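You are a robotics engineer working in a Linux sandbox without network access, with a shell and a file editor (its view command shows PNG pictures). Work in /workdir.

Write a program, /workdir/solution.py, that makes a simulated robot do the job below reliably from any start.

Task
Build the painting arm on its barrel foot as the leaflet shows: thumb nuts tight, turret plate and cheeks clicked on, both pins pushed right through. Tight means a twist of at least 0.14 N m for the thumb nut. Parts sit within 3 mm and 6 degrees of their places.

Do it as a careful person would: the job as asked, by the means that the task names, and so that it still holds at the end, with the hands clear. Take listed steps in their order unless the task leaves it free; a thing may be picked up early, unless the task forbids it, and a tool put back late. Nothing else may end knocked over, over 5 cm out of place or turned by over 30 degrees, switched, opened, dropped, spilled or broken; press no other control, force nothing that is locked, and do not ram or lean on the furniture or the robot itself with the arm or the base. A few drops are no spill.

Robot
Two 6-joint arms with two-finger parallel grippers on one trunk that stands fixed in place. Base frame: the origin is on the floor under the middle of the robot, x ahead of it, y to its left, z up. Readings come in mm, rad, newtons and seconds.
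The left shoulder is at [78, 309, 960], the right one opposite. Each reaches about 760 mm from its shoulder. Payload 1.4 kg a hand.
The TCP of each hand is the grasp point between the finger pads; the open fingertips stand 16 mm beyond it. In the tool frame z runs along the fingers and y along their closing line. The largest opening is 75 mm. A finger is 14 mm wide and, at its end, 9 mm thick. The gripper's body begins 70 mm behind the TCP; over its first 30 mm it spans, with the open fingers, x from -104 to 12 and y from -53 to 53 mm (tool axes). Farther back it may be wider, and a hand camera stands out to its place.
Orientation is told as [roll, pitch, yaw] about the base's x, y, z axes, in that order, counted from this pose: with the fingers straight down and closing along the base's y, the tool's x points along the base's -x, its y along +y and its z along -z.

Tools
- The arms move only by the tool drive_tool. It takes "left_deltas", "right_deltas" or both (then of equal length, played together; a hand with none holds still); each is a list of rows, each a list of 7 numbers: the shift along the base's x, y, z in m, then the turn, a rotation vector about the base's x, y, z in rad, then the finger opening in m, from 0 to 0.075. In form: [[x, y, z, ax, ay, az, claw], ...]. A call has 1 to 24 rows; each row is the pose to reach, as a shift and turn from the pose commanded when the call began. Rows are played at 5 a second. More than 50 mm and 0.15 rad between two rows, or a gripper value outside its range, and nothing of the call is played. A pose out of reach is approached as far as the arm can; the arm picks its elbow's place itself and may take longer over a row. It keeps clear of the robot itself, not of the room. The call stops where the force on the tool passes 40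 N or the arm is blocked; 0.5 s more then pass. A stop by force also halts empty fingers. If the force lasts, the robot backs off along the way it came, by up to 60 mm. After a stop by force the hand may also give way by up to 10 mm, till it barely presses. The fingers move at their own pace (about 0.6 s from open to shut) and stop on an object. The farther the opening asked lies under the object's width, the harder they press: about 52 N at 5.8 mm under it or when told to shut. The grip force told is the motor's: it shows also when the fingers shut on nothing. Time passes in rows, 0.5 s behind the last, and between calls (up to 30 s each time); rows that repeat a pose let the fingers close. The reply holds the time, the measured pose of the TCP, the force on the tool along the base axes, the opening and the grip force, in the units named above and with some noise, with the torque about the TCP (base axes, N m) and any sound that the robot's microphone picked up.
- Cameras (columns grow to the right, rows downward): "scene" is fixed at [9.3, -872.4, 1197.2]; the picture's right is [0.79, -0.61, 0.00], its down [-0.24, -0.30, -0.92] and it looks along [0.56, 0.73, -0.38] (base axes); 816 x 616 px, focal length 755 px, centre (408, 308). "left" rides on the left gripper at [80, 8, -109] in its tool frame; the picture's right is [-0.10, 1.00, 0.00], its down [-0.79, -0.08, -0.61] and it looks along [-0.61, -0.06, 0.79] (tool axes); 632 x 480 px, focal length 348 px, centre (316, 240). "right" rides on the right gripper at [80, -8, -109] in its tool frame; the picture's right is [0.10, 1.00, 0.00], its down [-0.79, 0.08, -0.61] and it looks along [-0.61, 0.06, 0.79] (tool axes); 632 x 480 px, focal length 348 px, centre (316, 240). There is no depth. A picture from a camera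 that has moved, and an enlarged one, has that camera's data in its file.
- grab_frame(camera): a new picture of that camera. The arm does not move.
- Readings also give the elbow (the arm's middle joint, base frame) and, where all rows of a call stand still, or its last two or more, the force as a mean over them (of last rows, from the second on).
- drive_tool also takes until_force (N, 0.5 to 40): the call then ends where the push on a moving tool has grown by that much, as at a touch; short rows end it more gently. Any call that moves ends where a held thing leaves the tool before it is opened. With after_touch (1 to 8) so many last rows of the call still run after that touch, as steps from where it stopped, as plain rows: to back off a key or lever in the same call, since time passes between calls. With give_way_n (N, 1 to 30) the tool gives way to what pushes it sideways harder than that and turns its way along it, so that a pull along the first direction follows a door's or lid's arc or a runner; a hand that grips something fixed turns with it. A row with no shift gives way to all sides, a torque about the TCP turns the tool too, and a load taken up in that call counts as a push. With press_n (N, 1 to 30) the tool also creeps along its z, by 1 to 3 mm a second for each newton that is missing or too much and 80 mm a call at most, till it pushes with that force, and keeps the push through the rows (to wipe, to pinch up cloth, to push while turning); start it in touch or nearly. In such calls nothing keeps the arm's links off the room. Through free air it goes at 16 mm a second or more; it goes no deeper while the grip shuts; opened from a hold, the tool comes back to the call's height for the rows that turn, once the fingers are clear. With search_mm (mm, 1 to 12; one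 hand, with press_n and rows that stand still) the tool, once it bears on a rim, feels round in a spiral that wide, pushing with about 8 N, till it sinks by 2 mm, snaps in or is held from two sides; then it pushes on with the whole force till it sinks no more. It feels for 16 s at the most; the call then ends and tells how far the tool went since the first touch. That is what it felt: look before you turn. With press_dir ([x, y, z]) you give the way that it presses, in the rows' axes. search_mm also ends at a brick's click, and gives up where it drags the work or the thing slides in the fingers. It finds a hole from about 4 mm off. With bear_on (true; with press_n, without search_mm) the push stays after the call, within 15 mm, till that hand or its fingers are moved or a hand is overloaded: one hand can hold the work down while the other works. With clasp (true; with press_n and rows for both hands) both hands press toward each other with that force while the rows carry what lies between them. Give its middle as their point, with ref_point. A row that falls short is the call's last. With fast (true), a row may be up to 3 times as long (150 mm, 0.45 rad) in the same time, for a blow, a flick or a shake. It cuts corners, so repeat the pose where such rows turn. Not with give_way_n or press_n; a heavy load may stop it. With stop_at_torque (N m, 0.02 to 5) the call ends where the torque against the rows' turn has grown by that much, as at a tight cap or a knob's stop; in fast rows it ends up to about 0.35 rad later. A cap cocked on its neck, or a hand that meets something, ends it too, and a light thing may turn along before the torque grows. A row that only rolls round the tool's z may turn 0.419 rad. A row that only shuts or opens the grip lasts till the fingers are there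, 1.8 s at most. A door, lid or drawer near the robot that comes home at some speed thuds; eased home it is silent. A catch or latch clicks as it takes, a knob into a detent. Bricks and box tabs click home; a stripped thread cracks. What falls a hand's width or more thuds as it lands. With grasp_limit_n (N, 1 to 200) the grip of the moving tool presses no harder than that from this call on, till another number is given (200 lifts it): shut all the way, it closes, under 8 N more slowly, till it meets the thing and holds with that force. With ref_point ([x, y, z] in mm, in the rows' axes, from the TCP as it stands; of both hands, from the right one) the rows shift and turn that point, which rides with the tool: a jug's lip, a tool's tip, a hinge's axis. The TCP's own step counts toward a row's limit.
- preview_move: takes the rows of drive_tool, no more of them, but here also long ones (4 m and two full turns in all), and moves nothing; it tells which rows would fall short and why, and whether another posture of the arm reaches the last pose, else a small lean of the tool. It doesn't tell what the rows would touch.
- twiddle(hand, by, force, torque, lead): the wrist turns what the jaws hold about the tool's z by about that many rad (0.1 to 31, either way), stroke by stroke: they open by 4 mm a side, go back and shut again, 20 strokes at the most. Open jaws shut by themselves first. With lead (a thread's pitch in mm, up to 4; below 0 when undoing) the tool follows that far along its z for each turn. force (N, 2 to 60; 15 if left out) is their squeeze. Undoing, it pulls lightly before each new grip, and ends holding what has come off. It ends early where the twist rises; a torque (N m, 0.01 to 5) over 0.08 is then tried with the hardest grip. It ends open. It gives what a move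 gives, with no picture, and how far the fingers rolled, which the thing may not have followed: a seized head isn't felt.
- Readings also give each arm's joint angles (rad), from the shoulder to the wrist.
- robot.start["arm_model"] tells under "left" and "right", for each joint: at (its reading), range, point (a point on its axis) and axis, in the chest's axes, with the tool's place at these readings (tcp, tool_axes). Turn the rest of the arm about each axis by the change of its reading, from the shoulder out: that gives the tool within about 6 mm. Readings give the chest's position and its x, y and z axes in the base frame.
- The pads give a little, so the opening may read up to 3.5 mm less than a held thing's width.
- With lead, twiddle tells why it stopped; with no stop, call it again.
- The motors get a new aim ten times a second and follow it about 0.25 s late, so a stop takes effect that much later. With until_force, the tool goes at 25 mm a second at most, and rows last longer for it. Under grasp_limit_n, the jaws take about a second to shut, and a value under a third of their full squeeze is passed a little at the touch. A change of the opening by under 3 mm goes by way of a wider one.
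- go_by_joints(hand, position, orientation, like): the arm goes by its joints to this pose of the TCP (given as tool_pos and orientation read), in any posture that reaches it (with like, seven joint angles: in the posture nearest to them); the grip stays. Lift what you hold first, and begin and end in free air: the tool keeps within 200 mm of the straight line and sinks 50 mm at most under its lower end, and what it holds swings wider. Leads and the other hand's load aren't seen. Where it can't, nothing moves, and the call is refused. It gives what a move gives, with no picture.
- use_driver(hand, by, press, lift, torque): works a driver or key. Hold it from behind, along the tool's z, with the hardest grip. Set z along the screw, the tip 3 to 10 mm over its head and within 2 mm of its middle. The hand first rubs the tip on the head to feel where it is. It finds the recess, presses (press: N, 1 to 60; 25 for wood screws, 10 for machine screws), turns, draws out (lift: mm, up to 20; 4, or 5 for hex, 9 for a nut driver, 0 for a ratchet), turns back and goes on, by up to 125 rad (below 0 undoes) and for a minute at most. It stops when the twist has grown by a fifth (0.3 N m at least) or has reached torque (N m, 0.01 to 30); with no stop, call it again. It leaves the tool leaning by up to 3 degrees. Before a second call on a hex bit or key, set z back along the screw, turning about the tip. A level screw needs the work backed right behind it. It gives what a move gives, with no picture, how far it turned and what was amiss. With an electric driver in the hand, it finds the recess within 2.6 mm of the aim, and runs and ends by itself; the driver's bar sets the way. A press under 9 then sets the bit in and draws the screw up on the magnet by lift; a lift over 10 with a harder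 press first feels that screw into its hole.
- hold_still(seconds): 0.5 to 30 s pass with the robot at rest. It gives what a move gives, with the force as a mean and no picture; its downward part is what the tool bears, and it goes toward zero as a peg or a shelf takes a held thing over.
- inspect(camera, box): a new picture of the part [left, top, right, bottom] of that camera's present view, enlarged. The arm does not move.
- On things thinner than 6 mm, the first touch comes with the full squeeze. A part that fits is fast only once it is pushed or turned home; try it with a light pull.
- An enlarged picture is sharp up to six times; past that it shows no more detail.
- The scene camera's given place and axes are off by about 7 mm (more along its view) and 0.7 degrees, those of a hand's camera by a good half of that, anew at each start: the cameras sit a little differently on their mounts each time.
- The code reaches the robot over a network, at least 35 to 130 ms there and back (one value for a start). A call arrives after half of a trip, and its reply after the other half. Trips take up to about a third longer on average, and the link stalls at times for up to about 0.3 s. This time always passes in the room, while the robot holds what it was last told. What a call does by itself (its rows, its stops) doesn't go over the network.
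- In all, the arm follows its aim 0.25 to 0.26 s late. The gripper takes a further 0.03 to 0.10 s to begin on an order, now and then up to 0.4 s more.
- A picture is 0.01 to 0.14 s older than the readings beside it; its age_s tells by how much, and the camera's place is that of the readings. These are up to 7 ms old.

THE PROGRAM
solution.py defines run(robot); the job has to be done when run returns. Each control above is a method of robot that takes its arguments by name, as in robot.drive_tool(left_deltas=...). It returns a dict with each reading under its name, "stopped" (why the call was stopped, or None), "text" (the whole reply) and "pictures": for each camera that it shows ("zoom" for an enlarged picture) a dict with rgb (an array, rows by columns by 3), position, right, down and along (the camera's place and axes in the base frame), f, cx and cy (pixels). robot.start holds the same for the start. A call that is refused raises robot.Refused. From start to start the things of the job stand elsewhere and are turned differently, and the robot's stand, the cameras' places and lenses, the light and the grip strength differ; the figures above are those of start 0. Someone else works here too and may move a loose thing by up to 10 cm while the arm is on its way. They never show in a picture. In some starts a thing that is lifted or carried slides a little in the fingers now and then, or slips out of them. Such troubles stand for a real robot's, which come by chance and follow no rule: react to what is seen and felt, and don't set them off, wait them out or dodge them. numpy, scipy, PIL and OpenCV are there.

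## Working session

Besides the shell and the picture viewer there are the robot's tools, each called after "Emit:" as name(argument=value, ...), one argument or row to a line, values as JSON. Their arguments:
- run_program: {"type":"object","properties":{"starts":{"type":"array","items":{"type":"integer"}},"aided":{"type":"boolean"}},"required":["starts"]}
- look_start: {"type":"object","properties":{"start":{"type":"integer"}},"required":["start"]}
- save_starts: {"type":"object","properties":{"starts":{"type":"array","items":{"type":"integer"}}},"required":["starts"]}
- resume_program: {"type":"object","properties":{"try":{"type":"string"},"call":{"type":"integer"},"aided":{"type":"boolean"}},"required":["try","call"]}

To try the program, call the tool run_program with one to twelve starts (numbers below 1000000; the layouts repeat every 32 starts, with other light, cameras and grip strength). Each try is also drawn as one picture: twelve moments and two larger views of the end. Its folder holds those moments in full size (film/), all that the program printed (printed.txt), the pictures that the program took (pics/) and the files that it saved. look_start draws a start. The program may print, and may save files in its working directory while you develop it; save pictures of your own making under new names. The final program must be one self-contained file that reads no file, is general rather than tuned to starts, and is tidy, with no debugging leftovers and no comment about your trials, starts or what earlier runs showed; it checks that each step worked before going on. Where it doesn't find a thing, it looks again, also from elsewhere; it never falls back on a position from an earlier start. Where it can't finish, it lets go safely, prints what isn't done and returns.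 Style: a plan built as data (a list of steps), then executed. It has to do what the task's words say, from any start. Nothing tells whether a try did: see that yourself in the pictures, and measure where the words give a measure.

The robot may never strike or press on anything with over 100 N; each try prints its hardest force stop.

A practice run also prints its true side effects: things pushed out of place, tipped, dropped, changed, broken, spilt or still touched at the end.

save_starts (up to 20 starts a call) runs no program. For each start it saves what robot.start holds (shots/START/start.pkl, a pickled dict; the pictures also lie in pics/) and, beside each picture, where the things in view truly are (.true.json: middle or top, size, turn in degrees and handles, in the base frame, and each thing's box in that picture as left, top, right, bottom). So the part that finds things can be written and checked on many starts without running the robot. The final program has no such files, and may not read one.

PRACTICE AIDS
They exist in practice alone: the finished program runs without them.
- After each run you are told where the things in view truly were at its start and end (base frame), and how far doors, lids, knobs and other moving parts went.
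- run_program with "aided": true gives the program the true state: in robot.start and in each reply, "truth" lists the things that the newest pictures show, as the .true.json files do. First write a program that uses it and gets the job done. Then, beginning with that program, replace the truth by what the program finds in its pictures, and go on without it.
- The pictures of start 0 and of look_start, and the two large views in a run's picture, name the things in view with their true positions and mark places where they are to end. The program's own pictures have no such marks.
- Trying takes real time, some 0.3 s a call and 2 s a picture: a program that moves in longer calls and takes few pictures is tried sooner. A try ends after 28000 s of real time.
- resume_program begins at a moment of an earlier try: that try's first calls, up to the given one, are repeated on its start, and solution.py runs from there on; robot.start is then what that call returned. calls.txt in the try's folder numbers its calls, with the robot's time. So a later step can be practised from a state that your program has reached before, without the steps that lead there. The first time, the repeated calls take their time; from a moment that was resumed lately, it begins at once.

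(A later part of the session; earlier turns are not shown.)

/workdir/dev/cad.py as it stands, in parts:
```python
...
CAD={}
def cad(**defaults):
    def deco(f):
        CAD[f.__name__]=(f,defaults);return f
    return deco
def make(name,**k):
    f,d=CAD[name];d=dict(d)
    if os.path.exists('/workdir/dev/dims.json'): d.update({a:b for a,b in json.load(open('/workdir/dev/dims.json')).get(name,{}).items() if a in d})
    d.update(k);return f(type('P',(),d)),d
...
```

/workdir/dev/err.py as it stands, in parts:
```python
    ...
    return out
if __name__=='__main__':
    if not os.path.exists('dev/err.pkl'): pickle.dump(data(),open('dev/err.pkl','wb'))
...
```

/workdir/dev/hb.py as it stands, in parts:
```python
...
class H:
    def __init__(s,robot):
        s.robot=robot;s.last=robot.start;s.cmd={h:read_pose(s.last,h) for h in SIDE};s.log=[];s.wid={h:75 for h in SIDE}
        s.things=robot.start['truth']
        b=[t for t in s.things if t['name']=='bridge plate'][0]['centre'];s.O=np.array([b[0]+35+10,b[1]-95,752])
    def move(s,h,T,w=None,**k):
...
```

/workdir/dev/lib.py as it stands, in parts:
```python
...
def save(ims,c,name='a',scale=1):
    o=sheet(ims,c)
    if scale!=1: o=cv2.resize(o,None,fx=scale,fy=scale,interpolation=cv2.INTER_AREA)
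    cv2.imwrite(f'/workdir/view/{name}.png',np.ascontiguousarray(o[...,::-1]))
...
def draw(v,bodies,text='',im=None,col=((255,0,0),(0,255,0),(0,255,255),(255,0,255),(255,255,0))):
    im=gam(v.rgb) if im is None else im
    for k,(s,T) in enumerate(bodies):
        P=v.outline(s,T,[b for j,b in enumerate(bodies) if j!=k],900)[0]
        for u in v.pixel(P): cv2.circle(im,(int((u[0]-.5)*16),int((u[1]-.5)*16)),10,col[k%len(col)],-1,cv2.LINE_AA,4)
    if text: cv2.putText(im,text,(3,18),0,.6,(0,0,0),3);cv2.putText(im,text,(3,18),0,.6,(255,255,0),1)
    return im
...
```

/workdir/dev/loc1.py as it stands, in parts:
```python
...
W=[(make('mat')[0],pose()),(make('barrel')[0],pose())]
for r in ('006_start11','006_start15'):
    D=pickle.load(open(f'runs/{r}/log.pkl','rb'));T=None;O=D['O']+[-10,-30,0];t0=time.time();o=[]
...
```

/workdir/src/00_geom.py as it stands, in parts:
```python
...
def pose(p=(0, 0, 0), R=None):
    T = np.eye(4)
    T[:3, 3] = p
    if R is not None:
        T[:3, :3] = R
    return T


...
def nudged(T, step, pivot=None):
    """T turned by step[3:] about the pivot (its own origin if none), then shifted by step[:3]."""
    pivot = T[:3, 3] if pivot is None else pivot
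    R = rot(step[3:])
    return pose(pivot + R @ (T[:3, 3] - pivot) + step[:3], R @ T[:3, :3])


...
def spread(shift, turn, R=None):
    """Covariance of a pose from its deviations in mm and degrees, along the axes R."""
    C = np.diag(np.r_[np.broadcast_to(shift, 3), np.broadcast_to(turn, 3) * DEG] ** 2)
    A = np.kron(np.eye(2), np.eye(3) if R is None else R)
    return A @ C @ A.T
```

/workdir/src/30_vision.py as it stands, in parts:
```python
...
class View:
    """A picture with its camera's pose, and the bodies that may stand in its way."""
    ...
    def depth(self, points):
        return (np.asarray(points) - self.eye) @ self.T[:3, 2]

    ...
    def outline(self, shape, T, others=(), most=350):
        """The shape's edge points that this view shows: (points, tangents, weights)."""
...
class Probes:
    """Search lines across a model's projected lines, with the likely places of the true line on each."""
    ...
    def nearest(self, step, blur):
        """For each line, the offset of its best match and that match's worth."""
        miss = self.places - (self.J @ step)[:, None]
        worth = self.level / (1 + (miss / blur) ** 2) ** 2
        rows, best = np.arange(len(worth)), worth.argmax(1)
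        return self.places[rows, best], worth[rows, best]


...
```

```bash
cd /workdir
cat > dev/fitcad.py <<'E'
from cad import *
from scipy.spatial import cKDTree
TAG=dict(servo='base servo',battery='battery',spacer='spacer',nut='thumb nut',bridge='bridge plate',ring='bearing ring',turret='turret plate',cheek='cheek',link='upper link',block='wrist block',micro='wrist servo',forearm='forearm',spin='shoulder pin',epin='elbow pin',brush='pink wrist brush')
DS={}
def run(r):
    if r not in DS: DS[r]=pickle.load(open(f'/workdir/runs/{r}/log.pkl','rb'))
    return DS[r]
def groups(name):
    G=[]
    for r in ('006_start11','006_start15'):
        D=run(r);O=D['O']+[-10,-30,0];sh=make(name)[0]
        if name in('mat','barrel'):
            vs=[View(l['pic'],l['Tm']) for l in D['log'] if l.get('Tm') is not None and (l['tag'] in('barrel','pockets') or name=='mat') and (l['zoom'] or name=='mat')]
            G.append([pose(),vs]);continue
        vs=[View(l['pic'],l['Tm']) for l in D['log'] if l.get('Tm') is not None and l['tag']==TAG[name] and l['zoom']]
        if name=='cheek': T=pose([-5,280,1])
        else:
            t=[t for t in D['things'] if t['name']==TAG[name]][0]
            if t['tilt']: continue
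            R=rz((t['yaw']+90)*DEG);T=pose(vec(*t['centre'])-O-R@sh.centre,R)
            if name not in('spin','epin','brush','cheek'): T[2,3]=t['foot_top_z'][0]-752-sh.corners[:,2].min()
        if vs: G.append([T,vs])
    return G
def fitcad(name,G=None,fixed=(),tol=(1.5,1,.6,.4,.25,.15),free=(1,1,.02,.02,.02,1),others=(),show=True,store=True):
    G=G or groups(name);sh,d=make(name);keys=[k for k in d if k not in fixed];d0=dict(d);G0=[g[0].copy() for g in G]
    if name in('mat','barrel'): free=(1e-3,)*6
    for sig in tol:
        sh=make(name,**d)[0];n=len(keys)+6*len(G);Hs=np.zeros((n,n));g=np.zeros(n)
        feat=lambda s:np.c_[s.points,2*(s.n1+s.n2),np.abs(s.tangents)*2]
        dP=[]
        for k in keys:
            s2=make(name,**{**d,k:d[k]+.05})[0];j=cKDTree(feat(s2)).query(feat(sh))[1];e=s2.points[j]-sh.points;t=s2.tangents[j]
            e=(e-t*(e*t).sum(1)[:,None])/.05;e[norm(e,axis=1)>2.5]=0;dP.append(e)
        dP=np.array(dP);tree=cKDTree(sh.points);sc=[]
        for gi,(T,vs) in enumerate(G):
            for v in vs:
                P,D,w=v.outline(sh,T,others,700)
                if len(P)<10: continue
                idx=tree.query(put(inv(T),P))[1];pr=Probes(v,P,D,w,T[:3,3],spread(sig,.01));px=sig*v.f/np.median(v.depth(P))
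                tg,wo=pr.nearest(np.zeros(6),max(px*1.3,1.2));J=np.zeros((len(P),n));sc.append(wo.mean())
                J[:,:len(keys)]=np.einsum('knj,nj->nk',dP[:,idx]@T[:3,:3].T,pr.J[:,:3]);J[:,len(keys)+6*gi:][:,:6]=pr.J
                ww=wo*w/max(px,1)**2;Hs+=(J*ww[:,None]).T@J;g+=J.T@(ww*tg)
        pri=np.r_[np.full(len(keys),1.),np.tile(1/(np.array(free)*[1,1,1,DEG,DEG,DEG])**2,len(G))]
        off=np.r_[[d[k]-d0[k] for k in keys],np.concatenate([gap(a,b[0]) for a,b in zip(G0,G)])]
        C=np.linalg.inv(Hs+np.diag(pri));x=C@(g-pri*off)
        for i,k in enumerate(keys): d[k]+=x[i]
        for gi,gg in enumerate(G): gg[0]=nudged(gg[0],x[len(keys)+6*gi:][:6])
    print(name,'score %.2f'%np.mean(sc),' '.join(f"{k}={d[k]:.2f}"+('?' if C[i,i]>.15**2 else '') for i,k in enumerate(keys)),[g[0][:3,3].round(1).tolist() for g in G][:2])
    if store:
        J=json.load(open('/workdir/dev/dims.json')) if os.path.exists('/workdir/dev/dims.json') else {}
        J[name]={k:round(float(v),2) for k,v in d.items()};json.dump(J,open('/workdir/dev/dims.json','w'))
    sh=make(name,**d)[0]
    return [draw(v,[(sh,T)],name) for T,vs in G for v in vs] if show else []
if __name__=='__main__':
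    FIX=dict(servo=['a'],block=['sl'],turret=[],cheek=['z','tw'],link=[],forearm=[])
    ims=[]
    for n in sys.argv[1:]:
        o=fitcad(n,fixed=FIX.get(n,()),others=[(make('barrel')[0],pose())] if n=='mat' else (),show=n!='mat')
        ims+=[cv2.resize(i,(395,300),interpolation=cv2.INTER_AREA) for i in o[:1]+o[2:3]]
    save(ims,5)
E
time python3 dev/fitcad.py barrel mat servo battery spacer nut bridge ring turret cheek link block micro
```

```text
barrel score 0.41 h=46.10 r0=54.00? r1=57.40 r2=59.50 r3=59.03 r4=55.68 sx=42.04 sr=2.90 sh=76.24 sc=1.70 st=1.98 w=11.55 a=-11.44 b=31.56 bw=14.52 ba=-43.43 bb=-23.83 c=1.50? cz=1.50? [[0.0, 0.0, 0.0], [0.0, 0.0, -0.0]]
mat score 0.41 x0=-179.59 x1=119.85 y0=-359.54 y1=319.80 ph=5.86 pw=61.99 hh=7.71 h0=62.33 h1=70.24 h2=46.66 lx=80.24 ly=-319.90 lw=18.42 lh=19.35 bx=-79.89 by=-309.88 bw=11.37 bh=69.67 r1x=80.26 rw=12.83 r1a=-159.62 r1b=-126.11 r1h=5.57 r2a=-257.52 r2b=-248.57? r2h=12.33? cx1=-4.83 cx2=70.19 cy=280.25 cw=9.55 cl=18.61 ch=10.46 [[0.0, 0.0, 0.0], [0.0, 0.0, -0.0]]
servo score 0.43 w=9.76 b=29.84 h=39.09 fl=7.01 f0=30.37 f1=30.43 r=5.53 h1=50.86 s=3.86 h2=58.20 s2=2.66 h3=59.77 red=27.00? la=-5.34 lb=24.80 l0=6.65 l1=20.86 [[-201.8, -194.8, -12.0], [-164.9, 114.1, -0.0]]
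battery score 0.44 w=13.00 d=8.42 h=45.88 r=2.92 x=6.39 h1=48.34 lw=10.00 l0=23.33 l1=33.21 [[-151.9, -3.8, -0.0], [112.2, 315.0, 0.0]]
spacer score 0.53 r=7.44 h=11.88 i=3.35 [[-89.8, 70.2, -0.0], [49.4, 400.8, -12.0]]
nut score 0.50 r=9.62 h=13.01 i=3.37 h0=2.95 r0=7.52 [[-52.8, 258.3, 0.0], [-95.8, 254.2, -0.0]]
bridge score 0.73 l=52.93 w=19.87 cx=44.98 cy=11.90 h=4.89 i=6.37 j=3.60 x=42.04 [[-34.8, 125.3, 8.0], [-34.8, 125.2, 8.0]]
ring score 0.62 r=21.86 h=5.88 i=6.05 [[-29.9, 205.2, 8.0], [-29.8, 205.2, 8.0]]
turret score 0.46 x1=28.49 y1=-12.01 x2=24.17 y2=-22.45 x3=16.08 y3=-30.54 x4=5.69 y4=-34.82 y5=20.25 x6=24.26 y6=30.62 x7=16.20 y7=38.79 x8=5.60 y8=43.18 h=9.93 s=4.04 pw=8.70 p0=9.81 p1=34.88 s0=11.76 s1=18.52 q0=9.77 q1=34.87 [[70.2, 182.6, 8.0], [70.1, 182.5, 8.0]]
cheek score 0.47 t=2.86 w=17.96 z0=9.88 z1=31.86 w1=8.91 h=53.90 hz=41.66 i=3.36 [[-5.0, 280.2, 1.0], [-4.8, 280.3, 1.0]]
link score 0.48 w=11.70 d=11.80 h=113.98 s=4.24 z=88.08 c=0.62 cz=1.02? h1=32.29? h2=100.45? i=3.14? lw=7.16? l0=47.99? l1=76.15? [[80.0, -320.0, -0.0], [80.2, -320.0, -0.0]]
block score 0.50 w=15.92 a=-23.00? b=32.90? h=21.65 pw=12.44 p0=10.20? p1=27.16? sw=4.16 hy=-14.08? i=4.22 [[173.4, -112.0, -12.0]]
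micro score 0.55 l=11.35 w=6.03 h=22.42 fl=15.79 f0=16.00 f1=18.18 x=5.55 r=5.80 h1=26.55 r2=2.40 h2=29.87 lw=8.75 l0=3.46 l1=12.98? [[-116.9, -324.9, 0.0], [-193.9, -120.9, -12.0]]
real	0m54.643s
user	1m13.989s
sys	0m6.474s
```

View /workdir/view/a.png

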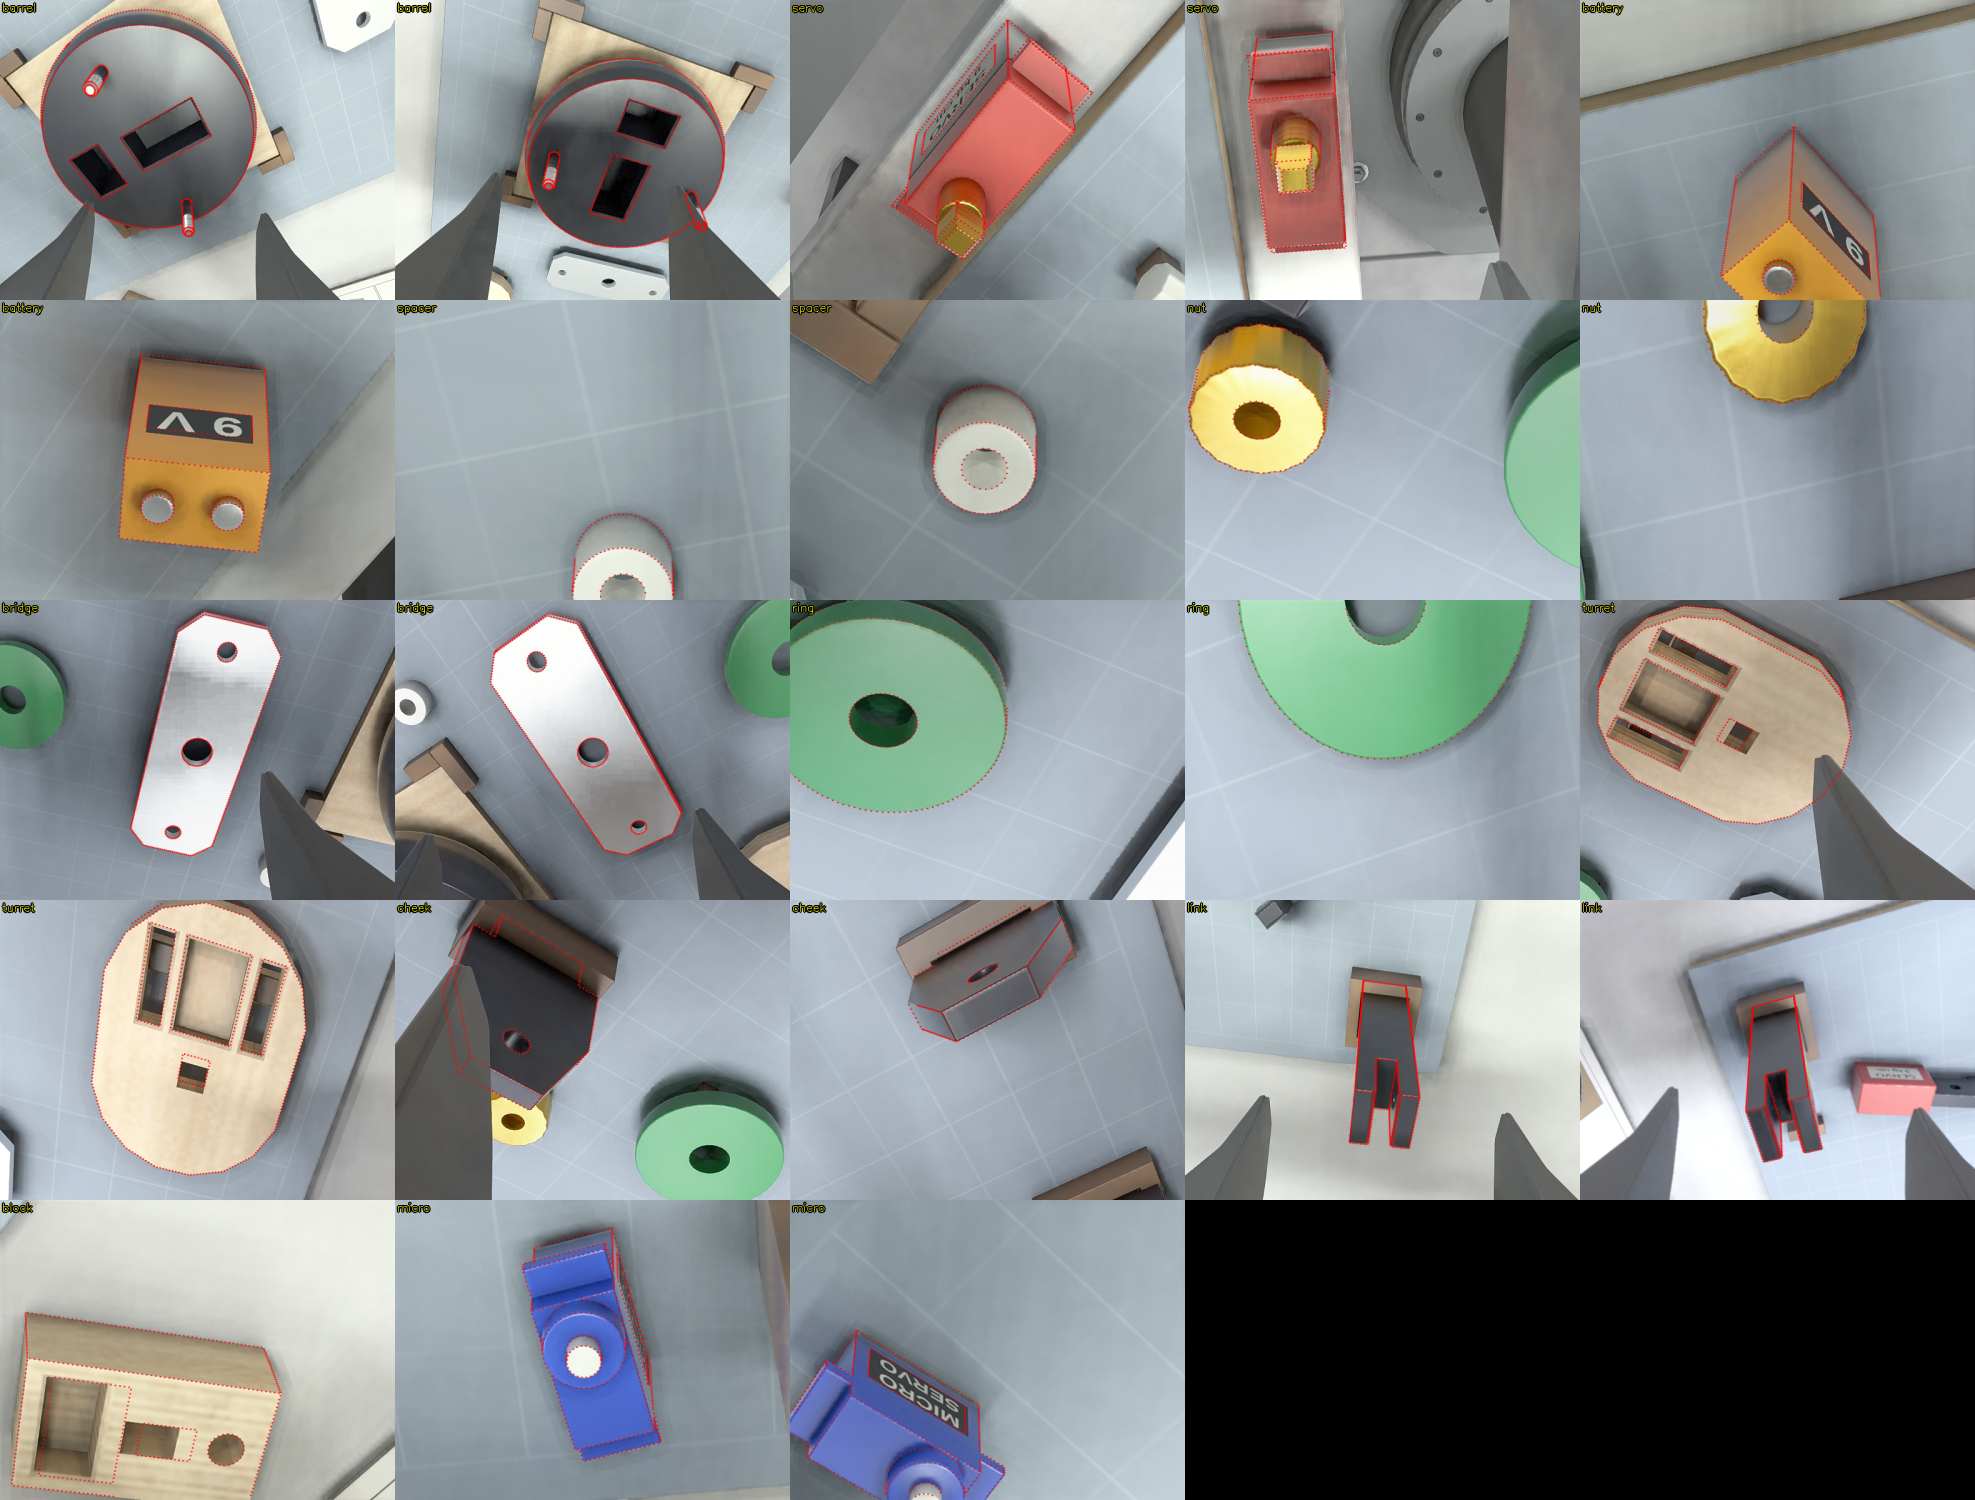

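```bash
cd /workdir; ls -la . src dev runs view | head -150
```

```text
.:
total 44
drwxr-xr-x  9 agent agent 4096 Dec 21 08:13 .
drwxr-xr-x 22 root  root  4096 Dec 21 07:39 ..
drwxr-xr-x  3 agent agent 4096 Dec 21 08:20 dev
drwxr-xr-x  2 agent agent 4096 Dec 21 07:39 pics
drwxr-xr-x  9 agent agent 4096 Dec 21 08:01 runs
drwxr-xr-x 18 agent agent 4096 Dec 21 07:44 shots
-rw-r--r--  1 agent agent 1719 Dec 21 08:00 solution.py
drwxr-xr-x  2 agent agent 4096 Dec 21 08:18 src
drwxr-xr-x  3 agent agent 4096 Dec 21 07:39 start0
drwxr-xr-x  2 agent agent 4096 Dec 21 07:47 view

dev:
total 156
drwxr-xr-x 3 agent agent  4096 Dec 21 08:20 .
drwxr-xr-x 9 agent agent  4096 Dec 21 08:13 ..
drwxr-xr-x 2 agent agent  4096 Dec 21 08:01 __pycache__
-rw-r--r-- 1 agent agent  4539 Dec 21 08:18 cad.py
-rw-r--r-- 1 agent agent   935 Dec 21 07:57 cam.py
-rw-r--r-- 1 agent agent  2239 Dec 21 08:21 dims.json
-rw-r--r-- 1 agent agent 72685 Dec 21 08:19 err.pkl
-rw-r--r-- 1 agent agent  2717 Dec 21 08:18 err.py
-rw-r--r-- 1 agent agent  3926 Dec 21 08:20 fitcad.py
-rw-r--r-- 1 agent agent  1772 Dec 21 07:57 g1.py
-rw-r--r-- 1 agent agent  3621 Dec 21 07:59 g2.py
-rw-r--r-- 1 agent agent   996 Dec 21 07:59 g3.py
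-rw-r--r-- 1 agent agent  1613 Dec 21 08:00 hb.py
-rw-r--r-- 1 agent agent  1717 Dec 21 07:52 kin.py
-rw-r--r-- 1 agent agent  1836 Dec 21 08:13 lib.py
-rw-r--r-- 1 agent agent   594 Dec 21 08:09 loc0.py
-rw-r--r-- 1 agent agent  1006 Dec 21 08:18 loc1.py
-rw-r--r-- 1 agent agent  1031 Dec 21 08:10 ortho.py
-rw-r--r-- 1 agent agent   567 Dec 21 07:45 sheet.py
-rw-r--r-- 1 agent agent   700 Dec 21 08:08 show.py
-rw-r--r-- 1 agent agent   273 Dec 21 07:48 truth.py

runs:
total 36
drwxr-xr-x 9 agent agent 4096 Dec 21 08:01 .
drwxr-xr-x 9 agent agent 4096 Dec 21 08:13 ..
drwxr-xr-x 3 agent agent 4096 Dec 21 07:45 002_start1
drwxr-xr-x 4 agent agent 4096 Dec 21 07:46 003_start0
drwxr-xr-x 4 agent agent 4096 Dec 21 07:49 004_start0
drwxr-xr-x 4 agent agent 4096 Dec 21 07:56 005_start11
drwxr-xr-x 4 agent agent 4096 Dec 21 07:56 005_start5
drwxr-xr-x 4 agent agent 4096 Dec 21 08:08 006_start11
drwxr-xr-x 4 agent agent 4096 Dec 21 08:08 006_start15

src:
total 40
drwxr-xr-x 2 agent agent 4096 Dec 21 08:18 .
drwxr-xr-x 9 agent agent 4096 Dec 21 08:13 ..
-rw-r--r-- 1 agent agent 2209 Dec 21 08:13 00_geom.py
-rw-r--r-- 1 agent agent 6234 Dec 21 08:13 10_shapes.py
-rw-r--r-- 1 agent agent 9378 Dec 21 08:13 30_vision.py
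-rw-r--r-- 1 agent agent 5059 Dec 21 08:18 35_locate.py

view:
total 16532
drwxr-xr-x 2 agent agent    4096 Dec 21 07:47 .
drwxr-xr-x 9 agent agent    4096 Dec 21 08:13 ..
-rw-r--r-- 1 agent agent 3099767 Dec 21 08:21 a.png
-rw-r--r-- 1 agent agent 3420238 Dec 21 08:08 b.png
-rw-r--r-- 1 agent agent 5104031 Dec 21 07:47 leaf.png
-rw-r--r-- 1 agent agent 5287015 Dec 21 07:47 leaf_r.png
```

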